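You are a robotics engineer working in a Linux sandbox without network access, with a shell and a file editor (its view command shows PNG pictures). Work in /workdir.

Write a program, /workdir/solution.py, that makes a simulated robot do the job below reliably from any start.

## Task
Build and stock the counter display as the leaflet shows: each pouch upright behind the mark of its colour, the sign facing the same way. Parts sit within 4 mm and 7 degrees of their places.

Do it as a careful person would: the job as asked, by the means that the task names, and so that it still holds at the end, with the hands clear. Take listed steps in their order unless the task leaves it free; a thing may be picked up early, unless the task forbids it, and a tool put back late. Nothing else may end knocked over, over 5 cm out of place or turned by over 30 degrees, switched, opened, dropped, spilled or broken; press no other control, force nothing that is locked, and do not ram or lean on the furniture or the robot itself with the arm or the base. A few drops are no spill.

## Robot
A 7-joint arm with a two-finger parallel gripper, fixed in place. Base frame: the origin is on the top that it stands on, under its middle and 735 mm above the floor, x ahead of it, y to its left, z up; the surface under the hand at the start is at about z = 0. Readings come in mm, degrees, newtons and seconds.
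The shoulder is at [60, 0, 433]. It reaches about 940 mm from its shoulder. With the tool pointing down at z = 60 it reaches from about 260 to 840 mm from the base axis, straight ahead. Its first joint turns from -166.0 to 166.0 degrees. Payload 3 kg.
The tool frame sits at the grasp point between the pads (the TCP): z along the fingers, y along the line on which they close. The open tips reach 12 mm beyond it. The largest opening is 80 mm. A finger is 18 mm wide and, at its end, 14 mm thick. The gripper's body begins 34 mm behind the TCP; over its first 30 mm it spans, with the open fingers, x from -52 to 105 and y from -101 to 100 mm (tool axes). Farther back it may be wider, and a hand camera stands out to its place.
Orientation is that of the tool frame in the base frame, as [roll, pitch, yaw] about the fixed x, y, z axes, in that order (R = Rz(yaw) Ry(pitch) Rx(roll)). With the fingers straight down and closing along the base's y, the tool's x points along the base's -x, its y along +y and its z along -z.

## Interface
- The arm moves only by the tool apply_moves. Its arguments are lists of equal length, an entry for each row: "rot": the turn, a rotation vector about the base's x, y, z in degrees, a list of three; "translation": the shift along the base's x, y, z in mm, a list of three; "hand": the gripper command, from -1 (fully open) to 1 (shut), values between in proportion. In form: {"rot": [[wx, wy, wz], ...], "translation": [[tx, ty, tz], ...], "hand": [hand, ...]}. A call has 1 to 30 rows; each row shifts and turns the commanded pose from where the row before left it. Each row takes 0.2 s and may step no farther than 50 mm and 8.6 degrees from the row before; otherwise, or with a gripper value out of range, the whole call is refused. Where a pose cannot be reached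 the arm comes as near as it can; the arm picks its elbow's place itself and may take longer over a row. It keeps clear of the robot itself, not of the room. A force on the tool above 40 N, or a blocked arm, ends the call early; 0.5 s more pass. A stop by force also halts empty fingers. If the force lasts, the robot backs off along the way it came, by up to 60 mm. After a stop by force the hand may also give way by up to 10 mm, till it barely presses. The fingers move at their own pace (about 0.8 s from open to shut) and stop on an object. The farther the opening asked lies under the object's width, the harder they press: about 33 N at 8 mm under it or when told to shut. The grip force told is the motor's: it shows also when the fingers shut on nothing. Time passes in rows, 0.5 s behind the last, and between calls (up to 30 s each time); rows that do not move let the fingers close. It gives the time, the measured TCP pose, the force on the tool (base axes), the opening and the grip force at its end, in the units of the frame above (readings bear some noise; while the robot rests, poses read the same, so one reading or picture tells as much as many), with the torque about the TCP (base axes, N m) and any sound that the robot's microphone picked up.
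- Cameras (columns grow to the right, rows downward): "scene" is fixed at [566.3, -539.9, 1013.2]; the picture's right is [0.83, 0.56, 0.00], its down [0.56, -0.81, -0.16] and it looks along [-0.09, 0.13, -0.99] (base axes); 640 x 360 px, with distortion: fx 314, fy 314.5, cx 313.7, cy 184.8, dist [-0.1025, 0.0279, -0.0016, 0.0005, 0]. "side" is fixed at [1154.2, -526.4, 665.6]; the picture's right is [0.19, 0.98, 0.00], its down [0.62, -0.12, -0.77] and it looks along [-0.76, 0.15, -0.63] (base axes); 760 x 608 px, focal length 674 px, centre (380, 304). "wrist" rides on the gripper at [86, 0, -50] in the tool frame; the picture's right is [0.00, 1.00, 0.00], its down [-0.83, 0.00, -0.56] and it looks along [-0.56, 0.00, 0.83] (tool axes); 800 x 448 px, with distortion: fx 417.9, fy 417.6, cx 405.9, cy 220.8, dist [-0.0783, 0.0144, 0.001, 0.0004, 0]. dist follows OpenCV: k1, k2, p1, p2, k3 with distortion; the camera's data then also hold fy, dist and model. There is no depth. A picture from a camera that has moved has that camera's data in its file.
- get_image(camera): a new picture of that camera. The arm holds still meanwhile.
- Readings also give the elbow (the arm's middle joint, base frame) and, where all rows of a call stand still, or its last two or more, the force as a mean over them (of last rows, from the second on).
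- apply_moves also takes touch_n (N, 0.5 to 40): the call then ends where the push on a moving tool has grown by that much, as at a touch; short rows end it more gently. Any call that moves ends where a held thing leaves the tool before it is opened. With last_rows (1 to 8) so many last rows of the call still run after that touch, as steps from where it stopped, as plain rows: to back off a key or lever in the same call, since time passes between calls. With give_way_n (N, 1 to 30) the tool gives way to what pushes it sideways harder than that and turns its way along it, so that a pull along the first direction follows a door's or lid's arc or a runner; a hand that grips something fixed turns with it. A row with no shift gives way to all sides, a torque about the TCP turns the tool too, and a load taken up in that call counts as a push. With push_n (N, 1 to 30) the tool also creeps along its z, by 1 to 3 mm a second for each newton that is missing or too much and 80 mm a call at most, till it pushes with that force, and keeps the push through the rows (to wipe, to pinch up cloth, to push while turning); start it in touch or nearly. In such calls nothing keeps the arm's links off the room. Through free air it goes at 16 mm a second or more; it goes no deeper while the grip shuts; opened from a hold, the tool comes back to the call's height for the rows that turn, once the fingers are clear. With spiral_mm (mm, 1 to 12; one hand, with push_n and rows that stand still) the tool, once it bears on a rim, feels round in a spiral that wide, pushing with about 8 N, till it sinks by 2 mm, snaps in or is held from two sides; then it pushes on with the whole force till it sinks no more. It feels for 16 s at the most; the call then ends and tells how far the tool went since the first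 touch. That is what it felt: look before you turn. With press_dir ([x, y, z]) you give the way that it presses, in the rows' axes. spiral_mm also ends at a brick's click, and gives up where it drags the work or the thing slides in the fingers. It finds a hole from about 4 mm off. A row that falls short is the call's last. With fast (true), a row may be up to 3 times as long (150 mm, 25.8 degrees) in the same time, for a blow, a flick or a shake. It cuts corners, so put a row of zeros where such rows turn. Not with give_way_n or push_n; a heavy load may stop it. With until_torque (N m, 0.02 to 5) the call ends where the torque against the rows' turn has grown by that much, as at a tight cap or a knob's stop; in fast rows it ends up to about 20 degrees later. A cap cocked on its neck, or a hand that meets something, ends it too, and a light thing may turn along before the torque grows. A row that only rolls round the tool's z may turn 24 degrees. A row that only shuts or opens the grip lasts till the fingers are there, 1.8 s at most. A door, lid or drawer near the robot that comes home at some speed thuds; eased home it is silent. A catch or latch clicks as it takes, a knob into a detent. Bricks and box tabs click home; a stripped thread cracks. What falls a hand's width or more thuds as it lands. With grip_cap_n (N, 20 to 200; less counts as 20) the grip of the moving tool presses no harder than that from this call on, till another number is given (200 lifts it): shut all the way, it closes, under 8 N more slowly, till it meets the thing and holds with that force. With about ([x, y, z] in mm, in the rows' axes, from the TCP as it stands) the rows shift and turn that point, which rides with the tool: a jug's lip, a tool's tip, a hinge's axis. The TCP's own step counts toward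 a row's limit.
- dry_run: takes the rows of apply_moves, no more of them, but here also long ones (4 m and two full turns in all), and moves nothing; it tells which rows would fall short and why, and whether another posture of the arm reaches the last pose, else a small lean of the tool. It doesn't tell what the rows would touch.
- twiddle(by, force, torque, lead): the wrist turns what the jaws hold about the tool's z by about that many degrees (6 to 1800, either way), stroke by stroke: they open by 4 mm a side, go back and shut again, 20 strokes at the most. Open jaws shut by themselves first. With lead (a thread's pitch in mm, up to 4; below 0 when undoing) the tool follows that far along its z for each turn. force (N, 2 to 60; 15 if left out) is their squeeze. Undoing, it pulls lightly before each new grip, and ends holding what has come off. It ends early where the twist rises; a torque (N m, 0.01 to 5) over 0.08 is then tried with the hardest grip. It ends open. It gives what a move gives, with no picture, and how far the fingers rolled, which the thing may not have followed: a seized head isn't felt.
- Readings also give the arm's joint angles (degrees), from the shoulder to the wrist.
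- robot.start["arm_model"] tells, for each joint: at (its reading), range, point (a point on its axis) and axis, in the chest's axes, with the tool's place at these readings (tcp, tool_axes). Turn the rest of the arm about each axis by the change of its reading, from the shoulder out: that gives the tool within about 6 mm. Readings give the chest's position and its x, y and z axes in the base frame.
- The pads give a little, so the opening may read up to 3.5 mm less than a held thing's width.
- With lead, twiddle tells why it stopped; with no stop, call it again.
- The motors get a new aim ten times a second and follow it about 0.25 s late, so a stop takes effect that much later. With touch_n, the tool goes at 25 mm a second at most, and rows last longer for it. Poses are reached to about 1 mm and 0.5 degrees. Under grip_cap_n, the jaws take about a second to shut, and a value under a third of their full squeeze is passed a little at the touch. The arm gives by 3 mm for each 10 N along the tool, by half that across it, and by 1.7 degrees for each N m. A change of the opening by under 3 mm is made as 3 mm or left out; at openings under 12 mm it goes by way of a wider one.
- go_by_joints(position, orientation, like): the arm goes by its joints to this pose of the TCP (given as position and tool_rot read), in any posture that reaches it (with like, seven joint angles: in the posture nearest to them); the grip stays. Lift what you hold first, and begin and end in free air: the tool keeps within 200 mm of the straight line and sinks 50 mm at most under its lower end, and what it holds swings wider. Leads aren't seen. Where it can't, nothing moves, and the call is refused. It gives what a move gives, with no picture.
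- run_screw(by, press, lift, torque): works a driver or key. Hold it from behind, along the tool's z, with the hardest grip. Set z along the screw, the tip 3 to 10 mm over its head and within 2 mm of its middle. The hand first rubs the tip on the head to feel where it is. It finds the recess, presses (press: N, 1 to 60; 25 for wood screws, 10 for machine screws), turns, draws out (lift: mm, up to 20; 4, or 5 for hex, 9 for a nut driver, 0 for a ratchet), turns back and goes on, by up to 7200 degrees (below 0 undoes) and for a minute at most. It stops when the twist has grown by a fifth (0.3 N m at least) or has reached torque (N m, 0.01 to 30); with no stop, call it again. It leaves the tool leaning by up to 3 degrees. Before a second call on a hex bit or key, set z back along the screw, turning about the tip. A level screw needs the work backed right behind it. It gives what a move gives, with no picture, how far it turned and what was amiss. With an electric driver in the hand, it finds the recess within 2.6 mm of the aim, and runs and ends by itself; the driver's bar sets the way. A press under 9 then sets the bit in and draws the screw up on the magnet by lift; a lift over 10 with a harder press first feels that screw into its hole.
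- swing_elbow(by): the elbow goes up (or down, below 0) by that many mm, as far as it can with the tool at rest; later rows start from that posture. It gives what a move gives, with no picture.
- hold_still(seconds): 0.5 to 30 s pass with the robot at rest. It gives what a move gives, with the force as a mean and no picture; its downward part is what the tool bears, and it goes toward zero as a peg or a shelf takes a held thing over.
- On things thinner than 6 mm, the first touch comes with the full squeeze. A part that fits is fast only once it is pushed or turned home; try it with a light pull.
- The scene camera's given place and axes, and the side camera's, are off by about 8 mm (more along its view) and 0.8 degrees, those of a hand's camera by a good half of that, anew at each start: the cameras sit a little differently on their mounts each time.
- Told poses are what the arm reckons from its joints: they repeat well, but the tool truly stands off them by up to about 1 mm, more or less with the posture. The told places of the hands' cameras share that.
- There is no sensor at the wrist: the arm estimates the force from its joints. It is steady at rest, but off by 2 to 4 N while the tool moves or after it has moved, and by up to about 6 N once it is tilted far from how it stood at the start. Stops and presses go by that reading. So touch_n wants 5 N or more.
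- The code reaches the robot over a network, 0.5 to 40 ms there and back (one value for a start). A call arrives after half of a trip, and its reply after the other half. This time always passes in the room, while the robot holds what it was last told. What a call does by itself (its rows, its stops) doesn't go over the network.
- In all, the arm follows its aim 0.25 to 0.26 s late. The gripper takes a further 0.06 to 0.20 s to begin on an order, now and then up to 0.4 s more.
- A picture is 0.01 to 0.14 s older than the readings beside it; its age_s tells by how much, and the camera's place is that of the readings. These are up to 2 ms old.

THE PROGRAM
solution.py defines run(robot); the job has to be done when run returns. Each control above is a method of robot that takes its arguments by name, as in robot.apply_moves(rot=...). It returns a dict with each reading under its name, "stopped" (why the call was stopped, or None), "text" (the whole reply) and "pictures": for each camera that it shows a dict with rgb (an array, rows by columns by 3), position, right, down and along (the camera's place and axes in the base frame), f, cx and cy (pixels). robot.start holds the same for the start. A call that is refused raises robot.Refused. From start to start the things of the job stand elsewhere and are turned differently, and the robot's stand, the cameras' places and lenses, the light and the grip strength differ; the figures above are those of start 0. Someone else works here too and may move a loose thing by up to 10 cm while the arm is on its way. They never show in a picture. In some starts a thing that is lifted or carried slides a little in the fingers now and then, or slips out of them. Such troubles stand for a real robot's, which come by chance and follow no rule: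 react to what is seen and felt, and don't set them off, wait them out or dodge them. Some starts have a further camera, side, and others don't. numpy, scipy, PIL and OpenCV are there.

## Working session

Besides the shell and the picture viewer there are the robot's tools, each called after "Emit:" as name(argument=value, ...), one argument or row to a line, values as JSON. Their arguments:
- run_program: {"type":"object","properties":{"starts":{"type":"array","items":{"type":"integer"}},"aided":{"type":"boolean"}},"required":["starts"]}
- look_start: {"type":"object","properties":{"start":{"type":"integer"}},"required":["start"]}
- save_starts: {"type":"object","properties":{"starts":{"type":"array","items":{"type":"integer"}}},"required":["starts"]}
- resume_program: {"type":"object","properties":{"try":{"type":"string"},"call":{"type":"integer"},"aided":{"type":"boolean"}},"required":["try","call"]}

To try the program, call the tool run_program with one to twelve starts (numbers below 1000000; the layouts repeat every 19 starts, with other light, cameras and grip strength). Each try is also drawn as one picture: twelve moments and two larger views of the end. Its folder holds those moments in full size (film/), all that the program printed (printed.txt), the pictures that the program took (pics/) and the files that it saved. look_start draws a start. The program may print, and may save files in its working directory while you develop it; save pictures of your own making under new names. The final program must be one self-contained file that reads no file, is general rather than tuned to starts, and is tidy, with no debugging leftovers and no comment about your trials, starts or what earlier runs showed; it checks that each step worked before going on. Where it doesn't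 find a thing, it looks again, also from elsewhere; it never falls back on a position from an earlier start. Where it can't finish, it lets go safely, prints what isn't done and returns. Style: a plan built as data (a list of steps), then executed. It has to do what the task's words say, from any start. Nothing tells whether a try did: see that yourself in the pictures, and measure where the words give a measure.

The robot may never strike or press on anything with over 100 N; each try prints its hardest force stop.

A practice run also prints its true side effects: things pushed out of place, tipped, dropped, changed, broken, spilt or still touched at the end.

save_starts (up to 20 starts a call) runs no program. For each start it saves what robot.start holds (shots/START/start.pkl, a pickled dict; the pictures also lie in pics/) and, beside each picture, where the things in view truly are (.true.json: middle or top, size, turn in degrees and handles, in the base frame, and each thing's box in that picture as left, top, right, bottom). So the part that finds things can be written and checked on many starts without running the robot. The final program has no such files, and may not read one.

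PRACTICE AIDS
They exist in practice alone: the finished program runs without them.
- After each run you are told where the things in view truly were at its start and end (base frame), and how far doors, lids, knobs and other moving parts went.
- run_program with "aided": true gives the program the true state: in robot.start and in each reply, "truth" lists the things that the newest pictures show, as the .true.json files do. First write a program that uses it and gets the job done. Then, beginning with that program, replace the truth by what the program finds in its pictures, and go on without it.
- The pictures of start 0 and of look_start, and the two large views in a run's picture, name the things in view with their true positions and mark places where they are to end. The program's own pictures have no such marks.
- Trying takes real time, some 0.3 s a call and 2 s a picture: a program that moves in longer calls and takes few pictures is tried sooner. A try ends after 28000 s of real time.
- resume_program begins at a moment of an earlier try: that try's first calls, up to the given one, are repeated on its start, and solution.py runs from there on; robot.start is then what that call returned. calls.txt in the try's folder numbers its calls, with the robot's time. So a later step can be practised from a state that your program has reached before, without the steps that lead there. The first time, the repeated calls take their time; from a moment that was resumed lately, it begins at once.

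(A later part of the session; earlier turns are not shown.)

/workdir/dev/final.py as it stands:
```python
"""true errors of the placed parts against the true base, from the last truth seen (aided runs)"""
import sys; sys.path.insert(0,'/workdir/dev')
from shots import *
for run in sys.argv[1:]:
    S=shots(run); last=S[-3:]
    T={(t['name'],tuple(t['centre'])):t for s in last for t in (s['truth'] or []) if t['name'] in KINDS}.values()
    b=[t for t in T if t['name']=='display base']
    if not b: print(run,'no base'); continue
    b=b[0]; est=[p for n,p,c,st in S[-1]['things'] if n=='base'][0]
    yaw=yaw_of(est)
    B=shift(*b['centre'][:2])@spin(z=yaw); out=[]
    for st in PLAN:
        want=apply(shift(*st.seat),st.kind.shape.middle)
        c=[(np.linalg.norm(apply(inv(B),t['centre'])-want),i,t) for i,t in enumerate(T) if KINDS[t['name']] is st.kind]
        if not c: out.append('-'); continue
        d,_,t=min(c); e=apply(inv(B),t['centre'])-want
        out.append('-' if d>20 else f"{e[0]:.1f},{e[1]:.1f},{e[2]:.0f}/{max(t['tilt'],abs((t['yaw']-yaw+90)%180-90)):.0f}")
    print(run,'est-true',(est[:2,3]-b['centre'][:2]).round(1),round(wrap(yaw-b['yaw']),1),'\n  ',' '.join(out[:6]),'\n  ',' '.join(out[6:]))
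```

Emit:
run_program(
  starts=[0,1,2,3,4,5,6,11,15,16,17,18],
  aided=true,
)

```text
start 0: the program ran to its end; ended at 1178 s after 727 calls; force stops 0; side effects: none; picture: runs/016_start0/film.png
truly, at the start (base frame, mm): display base middle [481.0, -293.0, 12.0], turned 82.0 degrees; display side middle [153.0, -216.0, 90.0], turned 4.0 degrees; display side middle [242.0, -211.0, 90.0], turned 4.0 degrees; blue step block middle [730.0, -412.0, 37.0], turned -3.0 degrees; pink rail middle [216.0, -426.0, 24.0], turned 4.0 degrees; pink rail middle [214.0, -386.0, 24.0], turned 4.0 degrees; pink rail middle [211.0, -346.0, 24.0], turned 4.0 degrees; yellow sign board middle [209.0, -306.0, 40.0], turned 4.0 degrees; chilli pouch middle [653.0, -344.0, 52.0], turned -3.0 degrees; lime pouch middle [733.0, -349.0, 52.0], turned -3.0 degrees; cheese pouch middle [813.0, -353.0, 52.0], turned -3.0 degrees; cheese pouch middle [657.0, -265.0, 52.0], turned -3.0 degrees; chilli pouch middle [737.0, -269.0, 52.0], turned -3.0 degrees; lime pouch middle [817.0, -273.0, 52.0], turned -3.0 degrees; display parts tray middle [208.0, -301.0, 13.0], turned 4.0 degrees
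truly, at the end (base frame, mm): display base middle [480.0, -292.0, 12.0], turned 82.0 degrees; display side middle [493.0, -198.0, 94.0], turned 82.0 degrees; display side middle [467.0, -387.0, 94.0], turned 82.0 degrees; blue step block middle [472.0, -292.0, 47.0], turned 82.0 degrees; pink rail middle [520.0, -298.0, 48.0], turned 82.0 degrees; pink rail middle [488.0, -293.0, 88.0], turned -98.0 degrees; pink rail middle [456.0, -290.0, 123.0], turned 82.0 degrees; yellow sign board middle [441.0, -287.0, 176.0], turned 82.0 degrees; chilli pouch middle [480.0, -233.0, 110.0], turned 82.0 degrees; lime pouch middle [497.0, -354.0, 70.0], turned 82.0 degrees; cheese pouch middle [472.0, -291.0, 110.0], turned 82.0 degrees; cheese pouch middle [506.0, -295.0, 70.0], turned -98.0 degrees; chilli pouch middle [514.0, -237.0, 70.0], turned 82.0 degrees; lime pouch middle [464.0, -350.0, 110.0], turned -98.0 degrees; counter display leaflet middle [444.0, -18.0, 133.0], turned -1.0 degrees; pouch tray middle [735.0, -304.0, 13.0], turned -3.0 degrees
    moved v36 call 164 display side [493.0, -198.0, 94.0] yaw 82.0 tilt 0 from [467.0, -387.0, 94.0] yaw 82.0
    moved v109 call 567 lime pouch [497.0, -354.0, 70.0] yaw 82.0 tilt 0 from [464.0, -350.0, 110.0] yaw -98.0
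The display is done.
   base [ 481.3 -291.8] 81.7 marks ('green', 'yellow', 'red')
END calls 727 pics 141 time 1178.4 cpu 185

start 1: the program ran to its end; ended at 1766 s after 1111 calls; force stops 0; side effects: none; picture: runs/016_start1/film.png
truly, at the start (base frame, mm): display base middle [426.0, -286.0, 12.0], turned 78.0 degrees; display side middle [56.0, -221.0, 90.0], turned 2.0 degrees; display side middle [146.0, -218.0, 90.0], turned 2.0 degrees; blue step block middle [671.0, -396.0, 37.0], turned -5.0 degrees; pink rail middle [113.0, -432.0, 24.0], turned 2.0 degrees; pink rail middle [112.0, -392.0, 24.0], turned 2.0 degrees; pink rail middle [110.0, -352.0, 24.0], turned 2.0 degrees; yellow sign board middle [109.0, -312.0, 40.0], turned 2.0 degrees; chilli pouch middle [597.0, -326.0, 52.0], turned -5.0 degrees; lime pouch middle [677.0, -334.0, 52.0], turned -5.0 degrees; cheese pouch middle [756.0, -341.0, 52.0], turned -5.0 degrees; cheese pouch middle [604.0, -247.0, 52.0], turned -5.0 degrees; chilli pouch middle [684.0, -254.0, 52.0], turned -5.0 degrees; lime pouch middle [764.0, -261.0, 52.0], turned -5.0 degrees; display parts tray middle [109.0, -307.0, 13.0], turned 2.0 degrees
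truly, at the end (base frame, mm): display base middle [425.0, -286.0, 12.0], turned 78.0 degrees; display side middle [446.0, -193.0, 94.0], turned 78.0 degrees; display side middle [406.0, -379.0, 94.0], turned 78.0 degrees; blue step block middle [417.0, -286.0, 47.0], turned 78.0 degrees; pink rail middle [465.0, -295.0, 48.0], turned 78.0 degrees; pink rail middle [402.0, -281.0, 123.0], turned 78.0 degrees; pink rail middle [434.0, -288.0, 88.0], turned 78.0 degrees; yellow sign board middle [387.0, -278.0, 176.0], turned 77.0 degrees; chilli pouch middle [463.0, -234.0, 70.0], turned 77.0 degrees; lime pouch middle [405.0, -341.0, 110.0], turned -102.0 degrees; cheese pouch middle [418.0, -286.0, 110.0], turned 77.0 degrees; cheese pouch middle [451.0, -290.0, 70.0], turned 78.0 degrees; chilli pouch middle [431.0, -225.0, 110.0], turned -102.0 degrees; lime pouch middle [437.0, -350.0, 70.0], turned -103.0 degrees; counter display leaflet middle [394.0, -5.0, 133.0], turned -4.0 degrees; pouch tray middle [681.0, -289.0, 13.0], turned -5.0 degrees
    moved v23 call 103 display side [406.0, -378.0, 94.0] yaw 78.0 tilt 0 from [146.0, -218.0, 90.0] yaw 2.0
    moved v108 call 564 lime pouch [440.0, -345.0, 70.0] yaw -103.0 tilt 0 from [406.0, -341.0, 110.0] yaw -103.0
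Setback: the front left pouch does not sit as it should
Setback: a move was stopped: stopped in row 4: the force on the tool changed by as much as was asked; the commanded pose now lies on the row's line, as far along as the tool got
Setback: the front middle pouch does not sit as it should
Setback: the front middle pouch will not go in
The display is done.
   base [ 427.  -285.8] 77.1 marks ('green', 'yellow', 'red')
END calls 1111 pics 220 time 1766.3 cpu 318

start 2: the program ran to its end; ended at 1194 s after 709 calls; force stops 0; side effects: none; picture: runs/016_start2/film.png
truly, at the start (base frame, mm): display base middle [418.0, -267.0, 12.0], turned 77.0 degrees; display side middle [63.0, -213.0, 90.0], turned 1.0 degrees; display side middle [153.0, -212.0, 90.0], turned 1.0 degrees; blue step block middle [675.0, -425.0, 37.0], turned -6.0 degrees; pink rail middle [115.0, -426.0, 24.0], turned 1.0 degrees; pink rail middle [115.0, -386.0, 24.0], turned 1.0 degrees; pink rail middle [115.0, -346.0, 24.0], turned 1.0 degrees; yellow sign board middle [114.0, -306.0, 40.0], turned 1.0 degrees; chilli pouch middle [602.0, -354.0, 52.0], turned -6.0 degrees; lime pouch middle [682.0, -363.0, 52.0], turned -6.0 degrees; cheese pouch middle [761.0, -371.0, 52.0], turned -6.0 degrees; cheese pouch middle [611.0, -275.0, 52.0], turned -6.0 degrees; chilli pouch middle [690.0, -283.0, 52.0], turned -6.0 degrees; lime pouch middle [770.0, -292.0, 52.0], turned -6.0 degrees; counter display leaflet middle [445.0, 7.0, 133.0], turned -6.0 degrees
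truly, at the end (base frame, mm): display base middle [417.0, -267.0, 12.0], turned 77.0 degrees; display side middle [439.0, -175.0, 94.0], turned 77.0 degrees; display side middle [395.0, -360.0, 94.0], turned 77.0 degrees; blue step block middle [410.0, -265.0, 47.0], turned 77.0 degrees; pink rail middle [456.0, -276.0, 48.0], turned -103.0 degrees; pink rail middle [425.0, -269.0, 88.0], turned -103.0 degrees; pink rail middle [393.0, -263.0, 123.0], turned -103.0 degrees; yellow sign board middle [378.0, -258.0, 176.0], turned 77.0 degrees; chilli pouch middle [421.0, -207.0, 110.0], turned -103.0 degrees; lime pouch middle [395.0, -324.0, 110.0], turned -103.0 degrees; cheese pouch middle [408.0, -265.0, 110.0], turned 77.0 degrees; cheese pouch middle [441.0, -273.0, 70.0], turned -103.0 degrees; chilli pouch middle [454.0, -216.0, 70.0], turned -103.0 degrees; lime pouch middle [428.0, -331.0, 70.0], turned -103.0 degrees; counter display leaflet middle [445.0, 7.0, 133.0], turned -6.0 degrees; pouch tray middle [687.0, -318.0, 13.0], turned -6.0 degrees
    moved v105 call 553 lime pouch [428.0, -331.0, 70.0] yaw -103.0 tilt 0 from [395.0, -324.0, 110.0] yaw -103.0
    moved v114 call 604 cheese pouch [441.0, -273.0, 70.0] yaw -103.0 tilt 0 from [408.0, -265.0, 110.0] yaw 77.0
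The display is done.
   base [ 415.8 -267.5] 76.9 marks ('green', 'yellow', 'red')
END calls 709 pics 137 time 1194.2 cpu 183

start 3: the program ran to its end; ended at 1154 s after 701 calls; force stops 0; side effects: none; picture: runs/016_start3/film.png
truly, at the start (base frame, mm): display base middle [540.0, 50.0, 12.0], turned -150.0 degrees; display side middle [670.0, -306.0, 90.0], turned 135.0 degrees; display side middle [606.0, -243.0, 90.0], turned 135.0 degrees; blue step block middle [374.0, 303.0, 37.0], turned 135.0 degrees; pink rail middle [785.0, -120.0, 24.0], turned 135.0 degrees; pink rail middle [757.0, -148.0, 24.0], turned 135.0 degrees; pink rail middle [728.0, -177.0, 24.0], turned 135.0 degrees; yellow sign board middle [700.0, -205.0, 40.0], turned 135.0 degrees; chilli pouch middle [386.0, 202.0, 52.0], turned 135.0 degrees; lime pouch middle [329.0, 259.0, 52.0], turned 135.0 degrees; cheese pouch middle [273.0, 315.0, 52.0], turned 135.0 degrees; cheese pouch middle [329.0, 146.0, 52.0], turned 135.0 degrees; chilli pouch middle [272.0, 202.0, 52.0], turned 135.0 degrees; lime pouch middle [216.0, 259.0, 52.0], turned 135.0 degrees; pouch tray middle [297.0, 227.0, 13.0], turned 135.0 degrees
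truly, at the end (base frame, mm): display base middle [540.0, 50.0, 12.0], turned -150.0 degrees; display side middle [622.0, 97.0, 94.0], turned -150.0 degrees; display side middle [458.0, 2.0, 94.0], turned -150.0 degrees; blue step block middle [543.0, 43.0, 47.0], turned -150.0 degrees; pink rail middle [520.0, 84.0, 48.0], turned 30.0 degrees; pink rail middle [537.0, 57.0, 88.0], turned 30.0 degrees; pink rail middle [553.0, 29.0, 123.0], turned 30.0 degrees; yellow sign board middle [559.0, 15.0, 176.0], turned -150.0 degrees; chilli pouch middle [479.0, 42.0, 70.0], turned 31.0 degrees; lime pouch middle [580.0, 100.0, 70.0], turned 30.0 degrees; cheese pouch middle [528.0, 71.0, 70.0], turned 30.0 degrees; cheese pouch middle [544.0, 41.0, 110.0], turned 31.0 degrees; chilli pouch middle [494.0, 13.0, 110.0], turned 30.0 degrees; lime pouch middle [597.0, 72.0, 110.0], turned 30.0 degrees; pouch tray middle [295.0, 225.0, 13.0], turned 135.0 degrees
    moved v92 call 466 chilli pouch [384.0, 200.0, 52.0] yaw 135.0 tilt 0 from [386.0, 202.0, 52.0] yaw 135.0
    moved v92 call 466 lime pouch [327.0, 257.0, 52.0] yaw 135.0 tilt 0 from [329.0, 259.0, 52.0] yaw 135.0
The display is done.
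   base [539.8  49.8] -149.8 marks ('green', 'yellow', 'red')
END calls 701 pics 139 time 1153.7 cpu 178

start 4: the program ran to its end; ended at 1184 s after 725 calls; force stops 0; side effects: none; picture: runs/016_start4/film.png
truly, at the start (base frame, mm): display base middle [401.0, 373.0, 12.0], turned 98.0 degrees; display side middle [707.0, 257.0, 90.0], turned 180.0 degrees; display side middle [617.0, 257.0, 90.0], turned 180.0 degrees; blue step block middle [66.0, 490.0, 37.0], turned -178.0 degrees; pink rail middle [658.0, 470.0, 24.0], turned 180.0 degrees; pink rail middle [658.0, 430.0, 24.0], turned 180.0 degrees; pink rail middle [658.0, 390.0, 24.0], turned 180.0 degrees; yellow sign board middle [658.0, 350.0, 40.0], turned 180.0 degrees; chilli pouch middle [149.0, 430.0, 52.0], turned -178.0 degrees; lime pouch middle [69.0, 427.0, 52.0], turned -178.0 degrees; cheese pouch middle [-11.0, 424.0, 52.0], turned -178.0 degrees; cheese pouch middle [152.0, 350.0, 52.0], turned -178.0 degrees; chilli pouch middle [72.0, 347.0, 52.0], turned -178.0 degrees; lime pouch middle [-8.0, 344.0, 52.0], turned -178.0 degrees; pouch tray middle [70.0, 382.0, 13.0], turned -178.0 degrees
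truly, at the end (base frame, mm): display base middle [400.0, 373.0, 12.0], turned 98.0 degrees; display side middle [413.0, 279.0, 94.0], turned 98.0 degrees; display side middle [387.0, 467.0, 94.0], turned 98.0 degrees; blue step block middle [392.0, 373.0, 47.0], turned 98.0 degrees; pink rail middle [440.0, 378.0, 48.0], turned -82.0 degrees; pink rail middle [408.0, 373.0, 88.0], turned 98.0 degrees; pink rail middle [376.0, 369.0, 123.0], turned 98.0 degrees; yellow sign board middle [360.0, 368.0, 176.0], turned 98.0 degrees; chilli pouch middle [415.0, 434.0, 70.0], turned 98.0 degrees; lime pouch middle [432.0, 321.0, 70.0], turned -82.0 degrees; cheese pouch middle [423.0, 377.0, 70.0], turned 98.0 degrees; cheese pouch middle [390.0, 371.0, 110.0], turned 98.0 degrees; chilli pouch middle [382.0, 431.0, 110.0], turned 98.0 degrees; lime pouch middle [398.0, 313.0, 110.0], turned 98.0 degrees; counter display leaflet middle [421.0, 40.0, 133.0], turned 178.0 degrees; display parts tray middle [658.0, 345.0, 13.0], turned 180.0 degrees
    moved v107 call 557 lime pouch [432.0, 321.0, 70.0] yaw -82.0 tilt 0 from [398.0, 313.0, 110.0] yaw 98.0
    moved v119 call 620 cheese pouch [423.0, 377.0, 70.0] yaw 98.0 tilt 0 from [390.0, 371.0, 110.0] yaw 98.0
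The display is done.
   base [398.8 373. ] 97.8 marks ('green', 'yellow', 'red')
END calls 725 pics 142 time 1184.2 cpu 182

start 5: the program ran to its end; ended at 1194 s after 687 calls; force stops 0; side effects: none; picture: runs/016_start5/film.png
truly, at the start (base frame, mm): display base middle [542.0, 20.0, 12.0], turned -46.0 degrees; display side middle [685.0, -317.0, 90.0], turned 129.0 degrees; display side middle [627.0, -247.0, 90.0], turned 129.0 degrees; blue step block middle [358.0, 319.0, 37.0], turned -27.0 degrees; pink rail middle [817.0, -143.0, 24.0], turned 129.0 degrees; pink rail middle [786.0, -168.0, 24.0], turned 129.0 degrees; pink rail middle [755.0, -193.0, 24.0], turned 129.0 degrees; yellow sign board middle [725.0, -219.0, 40.0], turned 129.0 degrees; chilli pouch middle [417.0, 234.0, 52.0], turned 151.0 degrees; lime pouch middle [347.0, 273.0, 52.0], turned 151.0 degrees; cheese pouch middle [276.0, 311.0, 52.0], turned 151.0 degrees; cheese pouch middle [378.0, 164.0, 52.0], turned 151.0 degrees; chilli pouch middle [308.0, 202.0, 52.0], turned 151.0 degrees; lime pouch middle [238.0, 241.0, 52.0], turned 151.0 degrees; pouch tray middle [325.0, 233.0, 13.0], turned 151.0 degrees
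truly, at the end (base frame, mm): display base middle [542.0, 20.0, 12.0], turned -46.0 degrees; display side middle [608.0, -49.0, 94.0], turned -46.0 degrees; display side middle [476.0, 87.0, 94.0], turned -46.0 degrees; blue step block middle [548.0, 26.0, 47.0], turned -46.0 degrees; pink rail middle [513.0, -9.0, 48.0], turned -46.0 degrees; pink rail middle [536.0, 13.0, 88.0], turned 134.0 degrees; pink rail middle [559.0, 35.0, 123.0], turned -46.0 degrees; yellow sign board middle [571.0, 46.0, 176.0], turned -46.0 degrees; chilli pouch middle [566.0, -39.0, 70.0], turned 134.0 degrees; lime pouch middle [483.0, 45.0, 70.0], turned -46.0 degrees; cheese pouch middle [524.0, 3.0, 70.0], turned 134.0 degrees; cheese pouch middle [548.0, 27.0, 110.0], turned 134.0 degrees; chilli pouch middle [590.0, -17.0, 110.0], turned 134.0 degrees; lime pouch middle [510.0, 67.0, 110.0], turned -46.0 degrees; counter display leaflet middle [317.0, -276.0, 133.0], turned 129.0 degrees; pouch tray middle [325.0, 232.0, 13.0], turned 151.0 degrees
    moved v105 call 532 lime pouch [483.0, 45.0, 70.0] yaw -46.0 tilt 0 from [510.0, 67.0, 110.0] yaw -46.0
    moved v114 call 581 cheese pouch [524.0, 3.0, 70.0] yaw 134.0 tilt 0 from [548.0, 27.0, 110.0] yaw 134.0
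The display is done.
   base [542.3  20.2] -45.8 marks ('green', 'yellow', 'red')
END calls 687 pics 137 time 1194.3 cpu 178

start 6: the program ran to its end; ended at 1144 s after 721 calls; force stops 0; side effects: none; picture: runs/016_start6/film.png
truly, at the start (base frame, mm): display base middle [349.0, -387.0, 12.0], turned 74.0 degrees; display side middle [-16.0, -275.0, 90.0], turned 11.0 degrees; display side middle [73.0, -259.0, 90.0], turned 11.0 degrees; blue step block middle [597.0, -469.0, 37.0], turned -10.0 degrees; pink rail middle [73.0, -475.0, 24.0], turned 11.0 degrees; pink rail middle [65.0, -436.0, 24.0], turned 11.0 degrees; pink rail middle [58.0, -397.0, 24.0], turned 11.0 degrees; yellow sign board middle [51.0, -357.0, 40.0], turned 11.0 degrees; chilli pouch middle [529.0, -393.0, 52.0], turned -10.0 degrees; lime pouch middle [608.0, -407.0, 52.0], turned -10.0 degrees; cheese pouch middle [686.0, -420.0, 52.0], turned -10.0 degrees; cheese pouch middle [542.0, -314.0, 52.0], turned -10.0 degrees; chilli pouch middle [621.0, -328.0, 52.0], turned -10.0 degrees; lime pouch middle [700.0, -341.0, 52.0], turned -10.0 degrees; counter display leaflet middle [456.0, -42.0, 133.0], turned -7.0 degrees; pouch tray middle [615.0, -362.0, 13.0], turned -10.0 degrees
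truly, at the end (base frame, mm): display base middle [347.0, -386.0, 12.0], turned 73.0 degrees; display side middle [319.0, -477.0, 94.0], turned 73.0 degrees; display side middle [374.0, -295.0, 94.0], turned 73.0 degrees; blue step block middle [339.0, -385.0, 47.0], turned 73.0 degrees; pink rail middle [385.0, -398.0, 48.0], turned -107.0 degrees; pink rail middle [354.0, -389.0, 88.0], turned -107.0 degrees; pink rail middle [323.0, -380.0, 123.0], turned 73.0 degrees; yellow sign board middle [308.0, -376.0, 176.0], turned 73.0 degrees; chilli pouch middle [355.0, -329.0, 110.0], turned 72.0 degrees; lime pouch middle [320.0, -442.0, 110.0], turned 72.0 degrees; cheese pouch middle [337.0, -384.0, 110.0], turned 73.0 degrees; cheese pouch middle [370.0, -394.0, 70.0], turned 73.0 degrees; chilli pouch middle [387.0, -338.0, 70.0], turned 72.0 degrees; lime pouch middle [353.0, -452.0, 70.0], turned 73.0 degrees; counter display leaflet middle [456.0, -42.0, 133.0], turned -7.0 degrees; pouch tray middle [615.0, -362.0, 13.0], turned -10.0 degrees
    moved v107 call 570 lime pouch [353.0, -452.0, 70.0] yaw 73.0 tilt 0 from [320.0, -442.0, 110.0] yaw 72.0
    moved v116 call 617 cheese pouch [370.0, -394.0, 70.0] yaw 73.0 tilt 0 from [337.0, -384.0, 110.0] yaw 73.0
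The display is done.
   base [ 347.1 -386.3] 72.6 marks ('green', 'yellow', 'red')
END calls 721 pics 139 time 1143.9 cpu 179

start 11: the program ran to its end; ended at 1375 s after 798 calls; force stops 0; side effects: none; picture: runs/016_start11/film.png
truly, at the start (base frame, mm): display base middle [325.0, -247.0, 12.0], turned -168.0 degrees; display side middle [205.0, -642.0, 90.0], turned 87.0 degrees; display side middle [209.0, -552.0, 90.0], turned 87.0 degrees; blue step block middle [400.0, 9.0, 37.0], turned 91.0 degrees; pink rail middle [420.0, -602.0, 24.0], turned 87.0 degrees; pink rail middle [380.0, -600.0, 24.0], turned 87.0 degrees; pink rail middle [340.0, -598.0, 24.0], turned 87.0 degrees; yellow sign board middle [300.0, -596.0, 40.0], turned 87.0 degrees; chilli pouch middle [339.0, -72.0, 52.0], turned 91.0 degrees; lime pouch middle [337.0, 8.0, 52.0], turned 91.0 degrees; cheese pouch middle [336.0, 88.0, 52.0], turned 91.0 degrees; cheese pouch middle [259.0, -73.0, 52.0], turned 91.0 degrees; chilli pouch middle [257.0, 7.0, 52.0], turned 91.0 degrees; lime pouch middle [256.0, 87.0, 52.0], turned 91.0 degrees; pouch tray middle [292.0, 8.0, 13.0], turned 91.0 degrees
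truly, at the end (base frame, mm): display base middle [325.0, -247.0, 12.0], turned -168.0 degrees; display side middle [232.0, -266.0, 94.0], turned -168.0 degrees; display side middle [418.0, -228.0, 94.0], turned -168.0 degrees; blue step block middle [327.0, -254.0, 47.0], turned -168.0 degrees; pink rail middle [317.0, -207.0, 48.0], turned 12.0 degrees; pink rail middle [323.0, -239.0, 88.0], turned 12.0 degrees; pink rail middle [331.0, -271.0, 123.0], turned 12.0 degrees; yellow sign board middle [334.0, -286.0, 176.0], turned -168.0 degrees; chilli pouch middle [264.0, -235.0, 70.0], turned -169.0 degrees; lime pouch middle [378.0, -209.0, 70.0], turned 11.0 degrees; cheese pouch middle [318.0, -223.0, 70.0], turned 11.0 degrees; cheese pouch middle [326.0, -255.0, 110.0], turned -168.0 degrees; chilli pouch middle [270.0, -266.0, 110.0], turned 12.0 degrees; lime pouch middle [384.0, -242.0, 110.0], turned 11.0 degrees; pouch tray middle [278.0, 8.0, 13.0], turned 91.0 degrees
    moved v100 call 499 chilli pouch [327.0, -71.0, 52.0] yaw 92.0 tilt 0 from [339.0, -72.0, 52.0] yaw 91.0
    moved v100 call 499 lime pouch [326.0, 9.0, 52.0] yaw 90.0 tilt 0 from [337.0, 8.0, 52.0] yaw 91.0
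Setback: the pouch is not where it was
The display is done.
   base [ 325.2 -246.1] -168.5 marks ('green', 'yellow', 'red')
END calls 798 pics 163 time 1375.2 cpu 263

start 15: the program ran to its end; ended at 1477 s after 912 calls; force stops 0; side effects: none; picture: runs/016_start15/film.png
truly, at the start (base frame, mm): display base middle [541.0, -2.0, 12.0], turned -103.0 degrees; display side middle [687.0, -329.0, 90.0], turned 132.0 degrees; display side middle [627.0, -262.0, 90.0], turned 132.0 degrees; blue step block middle [370.0, 259.0, 37.0], turned 132.0 degrees; pink rail middle [812.0, -150.0, 24.0], turned 132.0 degrees; pink rail middle [782.0, -176.0, 24.0], turned 132.0 degrees; pink rail middle [752.0, -203.0, 24.0], turned 132.0 degrees; yellow sign board middle [723.0, -230.0, 40.0], turned 132.0 degrees; chilli pouch middle [377.0, 158.0, 52.0], turned 132.0 degrees; lime pouch middle [323.0, 217.0, 52.0], turned 132.0 degrees; cheese pouch middle [270.0, 277.0, 52.0], turned 132.0 degrees; cheese pouch middle [317.0, 104.0, 52.0], turned 132.0 degrees; chilli pouch middle [264.0, 164.0, 52.0], turned 132.0 degrees; lime pouch middle [210.0, 223.0, 52.0], turned 132.0 degrees; counter display leaflet middle [292.0, -238.0, 133.0], turned 139.0 degrees; display parts tray middle [719.0, -233.0, 13.0], turned 132.0 degrees
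truly, at the end (base frame, mm): display base middle [541.0, -2.0, 12.0], turned -103.0 degrees; display side middle [519.0, -94.0, 94.0], turned -103.0 degrees; display side middle [563.0, 91.0, 94.0], turned -103.0 degrees; blue step block middle [549.0, -5.0, 47.0], turned -103.0 degrees; pink rail middle [501.0, 8.0, 48.0], turned 77.0 degrees; pink rail middle [533.0, 0.0, 88.0], turned 77.0 degrees; pink rail middle [564.0, -7.0, 123.0], turned 77.0 degrees; yellow sign board middle [579.0, -12.0, 176.0], turned -103.0 degrees; chilli pouch middle [504.0, -53.0, 70.0], turned 76.0 degrees; lime pouch middle [532.0, 62.0, 70.0], turned 76.0 degrees; cheese pouch middle [517.0, 4.0, 70.0], turned 76.0 degrees; cheese pouch middle [550.0, -1.0, 110.0], turned 76.0 degrees; chilli pouch middle [537.0, -62.0, 110.0], turned 76.0 degrees; lime pouch middle [564.0, 53.0, 110.0], turned -103.0 degrees; counter display leaflet middle [292.0, -238.0, 133.0], turned 139.0 degrees; pouch tray middle [287.0, 185.0, 13.0], turned 132.0 degrees
    moved v88 call 455 lime pouch [564.0, 50.0, 107.0] yaw -104.0 tilt 3 from [564.0, 51.0, 107.0] yaw -104.0
Setback: the back middle pouch will not go in
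    held cheese pouch v102 off [4.25 0.56 1.19] tilt 22 o=1.1
Setback: no sign is to be found
The display is done.
   base [541.2  -0.7] -103.6 marks ('green', 'yellow', 'red')
END calls 912 pics 183 time 1477.2 cpu 251

start 16: the program ran to its end; ended at 1166 s after 719 calls; force stops 0; side effects: none; picture: runs/016_start16/film.png
truly, at the start (base frame, mm): display base middle [294.0, -331.0, 12.0], turned 117.0 degrees; display side middle [-39.0, -274.0, 90.0], turned 3.0 degrees; display side middle [51.0, -269.0, 90.0], turned 3.0 degrees; blue step block middle [682.0, -472.0, 37.0], turned 18.0 degrees; pink rail middle [22.0, -484.0, 24.0], turned 3.0 degrees; pink rail middle [20.0, -444.0, 24.0], turned 3.0 degrees; pink rail middle [18.0, -404.0, 24.0], turned 3.0 degrees; yellow sign board middle [16.0, -364.0, 40.0], turned 3.0 degrees; chilli pouch middle [587.0, -437.0, 52.0], turned 18.0 degrees; lime pouch middle [663.0, -412.0, 52.0], turned 18.0 degrees; cheese pouch middle [739.0, -388.0, 52.0], turned 18.0 degrees; cheese pouch middle [562.0, -360.0, 52.0], turned 18.0 degrees; chilli pouch middle [639.0, -336.0, 52.0], turned 18.0 degrees; lime pouch middle [715.0, -311.0, 52.0], turned 18.0 degrees; counter display leaflet middle [441.0, -35.0, 133.0], turned 4.0 degrees; display parts tray middle [16.0, -359.0, 13.0], turned 3.0 degrees
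truly, at the end (base frame, mm): display base middle [293.0, -331.0, 12.0], turned 116.0 degrees; display side middle [336.0, -416.0, 94.0], turned 116.0 degrees; display side middle [251.0, -246.0, 94.0], turned 117.0 degrees; blue step block middle [287.0, -336.0, 47.0], turned 116.0 degrees; pink rail middle [329.0, -313.0, 48.0], turned -64.0 degrees; pink rail middle [300.0, -328.0, 88.0], turned 117.0 degrees; pink rail middle [272.0, -343.0, 123.0], turned 117.0 degrees; yellow sign board middle [257.0, -350.0, 176.0], turned 117.0 degrees; chilli pouch middle [259.0, -285.0, 110.0], turned -64.0 degrees; lime pouch middle [312.0, -390.0, 110.0], turned -64.0 degrees; cheese pouch middle [285.0, -337.0, 110.0], turned -64.0 degrees; cheese pouch middle [315.0, -322.0, 70.0], turned -64.0 degrees; chilli pouch middle [289.0, -269.0, 70.0], turned -63.0 degrees; lime pouch middle [341.0, -375.0, 70.0], turned -64.0 degrees; counter display leaflet middle [441.0, -35.0, 133.0], turned 4.0 degrees
    moved v106 call 566 lime pouch [341.0, -375.0, 70.0] yaw -64.0 tilt 0 from [312.0, -390.0, 110.0] yaw -64.0
    moved v115 call 613 cheese pouch [315.0, -322.0, 70.0] yaw -64.0 tilt 0 from [285.0, -337.0, 110.0] yaw -64.0
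The display is done.
   base [ 293.4 -332.6] 116.4 marks ('green', 'yellow', 'red')
END calls 719 pics 138 time 1166.1 cpu 177

start 17: the program ran to its end; ended at 1592 s after 860 calls; force stops 0; side effects: none; picture: runs/016_start17/film.png
truly, at the start (base frame, mm): display base middle [362.0, -393.0, 12.0], turned 95.0 degrees; display side middle [259.0, -723.0, 90.0], turned 92.0 degrees; display side middle [257.0, -633.0, 90.0], turned 92.0 degrees; blue step block middle [450.0, -80.0, 37.0], turned 73.0 degrees; pink rail middle [471.0, -667.0, 24.0], turned 92.0 degrees; pink rail middle [431.0, -668.0, 24.0], turned 92.0 degrees; pink rail middle [391.0, -669.0, 24.0], turned 92.0 degrees; yellow sign board middle [351.0, -670.0, 40.0], turned 92.0 degrees; chilli pouch middle [367.0, -139.0, 52.0], turned 73.0 degrees; lime pouch middle [390.0, -62.0, 52.0], turned 73.0 degrees; cheese pouch middle [413.0, 14.0, 52.0], turned 73.0 degrees; cheese pouch middle [290.0, -115.0, 52.0], turned 73.0 degrees; chilli pouch middle [313.0, -39.0, 52.0], turned 73.0 degrees; lime pouch middle [337.0, 38.0, 52.0], turned 73.0 degrees; pouch tray middle [347.0, -49.0, 13.0], turned 73.0 degrees
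truly, at the end (base frame, mm): display base middle [361.0, -393.0, 12.0], turned 95.0 degrees; display side middle [370.0, -488.0, 94.0], turned 95.0 degrees; display side middle [352.0, -299.0, 94.0], turned 95.0 degrees; blue step block middle [353.0, -393.0, 47.0], turned 95.0 degrees; pink rail middle [401.0, -391.0, 48.0], turned 95.0 degrees; pink rail middle [369.0, -393.0, 88.0], turned 95.0 degrees; pink rail middle [337.0, -395.0, 123.0], turned -85.0 degrees; yellow sign board middle [350.0, -670.0, 40.0], turned 92.0 degrees; chilli pouch middle [413.0, -259.0, 41.0], turned -75.0 degrees; lime pouch middle [391.0, -448.0, 70.0], turned 96.0 degrees; cheese pouch middle [386.0, -391.0, 70.0], turned -85.0 degrees; cheese pouch middle [351.0, -393.0, 110.0], turned 95.0 degrees; chilli pouch middle [346.0, -335.0, 110.0], turned -85.0 degrees; lime pouch middle [357.0, -452.0, 110.0], turned 95.0 degrees; pouch tray middle [338.0, -46.0, 13.0], turned 72.0 degrees; counter display leaflet middle [55.0, -367.0, 133.0], turned 88.0 degrees
    moved v83 call 437 chilli pouch [361.0, -138.0, 52.0] yaw 73.0 tilt 0 from [367.0, -139.0, 52.0] yaw 73.0
    moved v83 call 437 lime pouch [386.0, -61.0, 52.0] yaw 72.0 tilt 0 from [390.0, -62.0, 52.0] yaw 73.0
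Setback: a pose is out of reach
Setback: a swing was stopped: the held thing left the tool; the commanded pose is now the measured one
Setback: the pouch is not where it was
Setback: no pouch is to be found
Not done: front right pouch, sign
   base [ 359.9 -393.6] 95.1 marks ('green', 'yellow', 'red')
END calls 860 pics 193 time 1591.9 cpu 351

start 18: the program ran to its end; ended at 1763 s after 911 calls; force stops 0; side effects: none; picture: runs/016_start18/film.png
truly, at the start (base frame, mm): display base middle [379.0, -338.0, 12.0], turned 74.0 degrees; display side middle [45.0, -264.0, 90.0], turned 4.0 degrees; display side middle [134.0, -258.0, 90.0], turned 4.0 degrees; blue step block middle [717.0, -494.0, 37.0], turned 6.0 degrees; pink rail middle [110.0, -473.0, 24.0], turned 4.0 degrees; pink rail middle [107.0, -433.0, 24.0], turned 4.0 degrees; pink rail middle [104.0, -393.0, 24.0], turned 4.0 degrees; yellow sign board middle [101.0, -353.0, 40.0], turned 4.0 degrees; chilli pouch middle [631.0, -439.0, 52.0], turned 6.0 degrees; lime pouch middle [711.0, -431.0, 52.0], turned 6.0 degrees; cheese pouch middle [790.0, -423.0, 52.0], turned 6.0 degrees; cheese pouch middle [623.0, -359.0, 52.0], turned 6.0 degrees; chilli pouch middle [703.0, -351.0, 52.0], turned 6.0 degrees; lime pouch middle [783.0, -344.0, 52.0], turned 6.0 degrees; counter display leaflet middle [510.0, -56.0, 133.0], turned -4.0 degrees; display parts tray middle [101.0, -348.0, 13.0], turned 4.0 degrees
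truly, at the end (base frame, mm): display base middle [379.0, -338.0, 12.0], turned 74.0 degrees; display side middle [405.0, -246.0, 94.0], turned 74.0 degrees; display side middle [353.0, -429.0, 94.0], turned 74.0 degrees; blue step block middle [371.0, -336.0, 47.0], turned 74.0 degrees; pink rail middle [418.0, -348.0, 48.0], turned -106.0 degrees; pink rail middle [356.0, -332.0, 123.0], turned 74.0 degrees; pink rail middle [387.0, -339.0, 88.0], turned -106.0 degrees; yellow sign board middle [101.0, -353.0, 40.0], turned 4.0 degrees; chilli pouch middle [389.0, -279.0, 110.0], turned -107.0 degrees; lime pouch middle [388.0, -399.0, 70.0], turned -107.0 degrees; cheese pouch middle [532.0, -341.0, 11.0], turned 45.0 degrees; cheese pouch middle [373.0, -334.0, 110.0], turned -107.0 degrees; chilli pouch middle [703.0, -351.0, 52.0], turned 6.0 degrees; lime pouch middle [356.0, -392.0, 110.0], turned -107.0 degrees; display parts tray middle [101.0, -348.0, 13.0], turned 4.0 degrees
Setback: no step block can be taken
Setback: no step block can be taken
Setback: a move was stopped: stopped in row 3: the force on the tool changed by as much as was asked; the commanded pose now lies on the row's line, as far along as the tool got
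    held cheese pouch v104 off [ 2.2  -0.22 -6.16] tilt 29 o=0.5
    held cheese pouch v105 off [ 2.01  0.18 -6.18] tilt 29 o=0.5
Setback: a swing was stopped: the held thing left the tool; the commanded pose is now the measured one
Setback: no pouch is to be found
Setback: the pouch is not where it was
Setback: no pouch is to be found
Not done: front middle pouch, front right pouch, sign
   base [ 380.  -337.8] 72.9 marks ('green', 'yellow', 'red')
END calls 911 pics 209 time 1762.6 cpu 439
```

```bash
cd /workdir; python3 dev/final.py 16/0 16/1 16/2 16/3 16/4 16/5 16/6 16/11 16/15 16/16; grep -n "" runs/016_start1/log.txt | sed -n '/select front left/,/select front right/p' | grep -v "fit fit \['\(base\|side\|rail\|step\)\|lead\|spot_display" | cut -c1-175 | head -90
```

```text
16/0 est-true [ 1.2 -0.3] -0.3 
   -0.7,-0.9,0/0 -0.3,0.7,0/0 -1.2,-0.1,0/0 -0.2,-0.4,0/0 0.2,-0.1,0/0 -1.5,0.0,-0/0 
   -0.6,-1.5,0/0 -0.2,-0.9,0/0 -0.7,-0.5,0/0 0.2,-0.8,0/0 0.8,-1.2,0/0 0.2,-0.7,0/0 -0.7,-0.7,0/0
16/1 est-true [ 2.1 -0.4] -0.9 
   0.3,-2.3,0/1 0.1,0.3,0/1 -1.8,-0.2,0/1 0.2,-1.0,0/1 0.1,-1.2,0/1 -0.3,-0.5,-0/1 
   1.0,-1.8,0/1 -1.6,-2.2,0/0 1.7,-1.2,0/1 -0.6,-1.0,0/0 1.9,-1.2,0/1 0.1,-0.4,0/0 -0.7,-1.2,0/0
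16/2 est-true [-0.9 -0.9] -0.1 
   -0.4,0.3,0/0 -0.6,-0.5,0/0 0.4,-0.7,0/0 0.1,-0.0,0/0 -0.1,-0.2,0/0 -1.6,0.3,-0/0 
   -1.4,-0.5,0/0 -0.1,0.2,0/0 0.2,0.7,0/0 -0.7,-0.3,0/0 -0.4,0.3,0/0 -1.0,0.6,0/0 -0.1,0.0,0/0
16/3 est-true [ 0.4 -0.8] 0.1 
   0.7,0.5,0/0 -0.2,0.4,0/0 0.9,-0.4,0/0 0.3,0.6,0/0 -0.9,0.4,0/0 -0.7,0.7,-0/0 
   -1.2,0.6,0/0 1.1,0.8,0/1 -0.7,-0.1,0/0 -0.6,1.8,0/0 -0.2,0.8,0/0 -2.3,1.3,0/1 1.1,-0.2,0/0
16/4 est-true [-1.3 -0.1] -0.3 
   0.3,-0.3,0/0 -0.3,0.3,0/0 1.1,-0.1,0/0 -0.4,-0.3,0/0 -1.1,0.1,0/0 -0.7,0.3,-0/0 
   -0.1,1.0,0/0 -0.6,1.2,0/0 0.8,1.1,0/0 3.3,0.3,0/0 0.9,1.7,0/0 -0.7,2.0,0/0 0.4,0.3,0/0
16/5 est-true [0.6 0.4] 0.1 
   1.2,-0.8,0/0 0.3,-0.6,0/0 -0.1,0.5,0/0 0.6,-1.0,0/0 0.9,-1.2,0/0 1.1,-1.4,-0/0 
   3.1,0.7,0/0 -0.9,0.2,0/0 0.9,-0.3,0/0 0.1,0.0,0/0 -0.3,0.2,0/0 -0.0,1.2,0/0 1.5,-1.1,0/0
16/6 est-true [-0.4 -1.1] -0.5 
   -0.0,-0.6,0/0 -0.3,1.6,0/0 -1.4,-0.1,0/0 -0.0,0.2,0/0 -0.8,0.4,0/0 -1.5,0.7,-0/0 
   -2.4,-0.1,0/1 -1.1,1.1,0/0 -2.3,0.5,0/1 -2.1,-0.5,0/0 -0.7,0.7,0/0 -1.3,1.3,0/1 -2.2,0.2,0/0
16/11 est-true [0.5 0.7] -0.5 
   0.3,-0.0,0/0 -0.3,0.0,0/0 -0.6,-0.7,0/0 -0.2,-0.8,0/0 0.4,-0.2,0/0 -1.1,0.7,-0/0 
   0.3,-2.1,0/1 0.6,-1.0,0/0 -1.4,-1.4,0/0 -0.4,-1.6,0/1 2.1,0.1,0/1 -1.7,1.0,0/1 -1.0,0.0,0/0
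16/15 est-true [-0.1  1.7] -0.6 
   -0.4,-0.5,0/1 -0.6,0.2,0/1 1.0,0.5,0/1 -0.3,-1.2,0/1 -0.1,-0.2,0/1 -0.5,-0.5,-0/1 
   0.2,0.4,0/1 -3.1,-0.5,0/0 0.2,1.2,0/0 -1.0,1.2,0/0 -0.2,0.3,0/0 -0.8,1.0,0/0 0.8,-0.7,0/1
16/16 est-true [ 0.5 -1.5] 0.3 
   -0.1,-0.8,0/0 -0.4,-0.1,0/1 -1.8,-0.4,0/0 0.2,-0.2,0/0 -0.4,0.4,0/1 -1.4,0.1,-0/1 
   -2.2,0.2,0/0 -1.8,0.8,0/0 -2.8,1.1,0/0 -1.6,1.5,0/0 -1.7,1.3,0/0 -1.8,1.1,0/1 -1.0,0.7,0/1
221:[508] t=809.8 select front left pouch
222:    grasp [ 0.   0.  96.5] z [-0.  0. -1.] x [ 1. -0. -0.] lean 0 cost 4.1 at [ 764.64 -261.78    5.46] seat [-59.1 -25.   35. ] cpu 5.1
223:[508] t=809.8 take
224:    fit fit ['pouch'] v[99, 100] d=[-0.27 -0.32 -0.62  0.02 -0.08  0.72] s=0.69 n=69 ends=0.37
225:    fit fit ['pouch'] v[101] d=[ 0.02 -0.31  0.   -0.04  0.01 -0.07] s=0.62 n=72 ends=0.36
226:    held lime pouch v102 off [ 0.92 -0.   -0.6 ] tilt 0 o=1.1
227:[529] t=844.5 seat front left pouch
228:    held lime pouch v103 off [ 2.11 -0.08 -0.49] tilt 0 o=1.1
230:    held lime pouch v104 off [ 1.2   0.19 -0.1 ] tilt 0 o=1.1
232:  [540] apply_moves t=864.5 p=[440.2, -349.7, 162.8] F=[1.1, -0.7, 2.2] o=1.1 j=[-41, 24, -1, 133, 1, 23, 59] stop=stopped in row 30: the force on the tool changed by as m
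233:    held lime pouch v105 off [ 1.77 -0.5  -0.3 ] tilt 0 o=1.1
235:  [546] apply_moves t=869.0 p=[439.0, -348.8, 163.0] F=[1.1, -0.7, 2.0] o=1.1 j=[-41, 23, -1, 134, 1, 23, 60] stop=stopped in row 4: the force on the tool changed by as mu
236:    held lime pouch v106 off [ 1.05  0.36 -0.49] tilt 0 o=1.1
238:    held lime pouch v107 off [ 1.24 -0.41 -0.5 ] tilt 0 o=1.1
240:[557] t=879.8 release
241:[559] t=882.0 inspect
242:EVENT     moved v108 call 564 lime pouch [440.0, -345.0, 70.0] yaw -103.0 tilt 0 from [406.0, -341.0, 110.0] yaw -103.0
244:    fit judge ['pouch'] v[108, 109] d=[ 3.04 -1.92 -0.68 -0.59  0.42 -0.47] s=0.87 n=49 ends=0.48
246:    fit judge ['pouch'] v[108, 109, 110, 111, 112] d=[ 3.94 -2.19 -0.7  -1.35 -0.64 -1.34] s=0.66 n=149 ends=0.47
247:Setback: the front left pouch does not sit as it should
248:[584] t=924.4 survey
255:[606] t=963.3 spot_parts
256:    fit fit ['pouch'] v[116, 117, 118] d=[ 0.03 -0.02 -0.27  0.04  0.02  0.02] s=0.69 n=100 ends=0.63
257:    fit fit ['pouch'] v[116, 117, 118] d=[-0.01 -0.06 -0.09  0.06  0.01  0.06] s=0.72 n=94 ends=0.66
258:    missing {'sign': 1} cpu 15.5
260:[615] t=995.6 spot_parts
261:    fit fit ['sign'] v[119, 120, 121] d=[ 0.03 -0.03 -0.16  0.05  0.04 -0.  ] s=0.96 n=691 ends=0.89
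262:    missing {} cpu 5.7
263:    missing {} cpu 26.2
264:[615] t=995.6 select front left pouch
265:    grasp [12.    0.   97.64] z [ 0.14  0.   -0.99] x [-0.99  0.   -0.14] lean -5 cost 12.2 at [ 442.25 -345.73   22.91] seat [-59.1 -25.   34. ] cpu 7.5
266:[615] t=995.6 take
267:    fit fit ['pouch'] v[122] d=[-0.07  0.21 -0.06  0.02 -0.07  0.3 ] s=0.40 n=60 ends=0.42
268:  [621] apply_moves t=1019.0 p=[442.5, -334.9, 122.1] F=[0.6, 0.3, 1.6] o=13.3 j=[-44, 30, 2, 128, 11, 29, -128] stop=stopped in row 4: the force on the tool changed by as
269:Setback: a move was stopped: stopped in row 4: the force on the tool changed by as much as was asked; the commanded pose now lies on the row's line, as far along as the to
270:[621] t=1019.0 survey
277:[643] t=1053.1 spot_parts
278:    fit fit ['pouch'] v[126, 127, 128] d=[ 0.02 -0.   -0.17  0.01  0.02  0.02] s=0.67 n=100 ends=0.62
279:    fit fit ['pouch'] v[126, 127, 128] d=[-0.04 -0.04 -0.27  0.03 -0.   -0.07] s=0.73 n=94 ends=0.66
280:    missing {'sign': 1} cpu 15.7
282:[652] t=1085.6 spot_parts
283:    fit fit ['sign'] v[129, 130, 131] d=[-0.03  0.03 -0.39 -0.05 -0.06 -0.  ] s=0.97 n=683 ends=0.90
284:    missing {} cpu 5.9
285:    missing {} cpu 26.9
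286:[652] t=1085.6 select front left pouch
287:    grasp [ 0.   0.  96.5] z [ 0.  0. -1.] x [-1.  0. -0.] lean -5 cost 18.8 at [ 442.1  -345.56   23.69] seat [-59.1 -25.   35. ] cpu 7.3
288:[652] t=1085.6 take
289:    fit fit ['pouch'] v[132] d=[-0.05  0.01 -0.04  0.05 -0.02 -0.17] s=0.33 n=60 ends=0.14
290:    held lime pouch v133 off [-0.08 -0.58  0.23] tilt 3 o=1.1
291:[662] t=1111.8 seat front left pouch
292:    held lime pouch v134 off [-0.49 -0.13  0.8 ] tilt 1 o=1.1
294:    held lime pouch v135 off [-0.72 -0.32 -0.2 ] tilt 1 o=1.1
296:    held lime pouch v136 off [-0.41  0.21  0.5 ] tilt 0 o=1.1
298:[675] t=1130.7 release
299:[677] t=1132.9 inspect
300:EVENT     moved v137 call 682 lime pouch [437.0, -350.0, 70.0] yaw -103.0 tilt 0 from [440.0, -345.0, 70.0] yaw -103.0
302:    fit judge ['pouch'] v[137, 138] d=[-1.17 -0.36  0.02 -0.57  0.   -0.52] s=0.85 n=46 ends=0.63
303:[687] t=1146.0 select front middle pouch
304:    grasp [ 0.   0.  96.5] z [-0.  0. -1.] x [ 1. -0. -0.] lean 0 cost 2.8 at [ 605.47 -247.99    5.73] seat [  0. -25.  27.] cpu 3.9
305:[687] t=1146.0 take
306:    fit fit ['pouch'] v[139, 140] d=[ 0.1  -0.94 -0.65  0.07  0.02  0.25] s=0.63 n=69 ends=0.38
307:    fit fit ['pouch'] v[141] d=[ 0.24 -0.19 -0.39  0.11  0.1  -0.35] s=0.65 n=72 ends=0.59
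308:    held cheese pouch v142 off [ 1.58 -0.04  0.21] tilt 0 o=1.1
309:[708] t=1179.8 seat front middle pouch
310:    held cheese pouch v143 off [ 1.13 -0.32  0.3 ] tilt 0 o=1.1
312:    held cheese pouch v144 off [ 2.03 -0.31 -0.01] tilt 0 o=1.1
314:  [719] apply_moves t=1199.2 p=[453.2, -291.3, 162.0] F=[1.0, 0.6, 2.6] o=1.1 j=[-35, 21, -2, 139, 2, 21, 65] stop=stopped in row 27: the force on the tool changed by as m
315:    held cheese pouch v145 off [1.24 0.39 0.5 ] tilt 0 o=1.1
317:  [725] apply_moves t=1204.1 p=[452.3, -291.8, 162.1] F=[1.7, -0.7, 1.1] o=1.1 j=[-35, 21, -2, 139, 2, 21, 65] stop=stopped in row 5: the force on the tool changed by as m
318:    held cheese pouch v146 off [1.61 0.58 0.4 ] tilt 0 o=1.1
320:    held cheese pouch v147 off [ 1.67 -0.08  0.59] tilt 0 o=1.1
322:[733] t=1213.4 release
323:[735] t=1215.6 inspect
324:EVENT     moved v148 call 740 cheese pouch [452.0, -289.0, 70.0] yaw -102.0 tilt 0 from [418.0, -286.0, 110.0] yaw 77.0
326:    fit judge ['pouch'] v[148, 149] d=[ 3.5  -0.79  0.31  0.29  0.49  0.19] s=0.70 n=51 ends=0.73
328:    fit judge ['pouch'] v[148, 149, 150, 151, 152] d=[ 3.34 -3.86  0.69 -4.35 -0.94 -0.73] s=0.73 n=157 ends=0.56
329:Setback: the front middle pouch does not sit as it should
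330:[760] t=1259.0 survey
337:[782] t=1298.2 spot_parts
338:    fit fit ['pouch'] v[156, 157, 158] d=[-0.02 -0.04  0.14  0.04 -0.02 -0.01] s=0.71 n=97 ends=0.66
339:    missing {'sign': 1} cpu 12.3
341:[791] t=1327.1 spot_parts
342:    fit fit ['sign'] v[159, 160, 161] d=[-0.01  0.01  0.25 -0.02 -0.   -0.  ] s=0.95 n=691 ends=0.86
343:    missing {} cpu 5.5
344:    missing {} cpu 22.9
345:[791] t=1327.1 select front middle pouch
346:    grasp [12.    0.   97.64] z [ 0.14  0.   -0.99] x [-0.99  0.   -0.14] lean -10 cost 10.7 at [ 459.53 -289.19   24.63] seat [  0. -25.  27.] cpu 4.4
347:[791] t=1327.1 take
348:    fit fit ['pouch'] v[162] d=[-0.06  1.97 -0.08 -0.03 -0.    0.22] s=0.54 n=57 ends=0.44
349:    held cheese pouch v163 off [-0.46 -1.61  0.05] tilt 3 o=1.1
```

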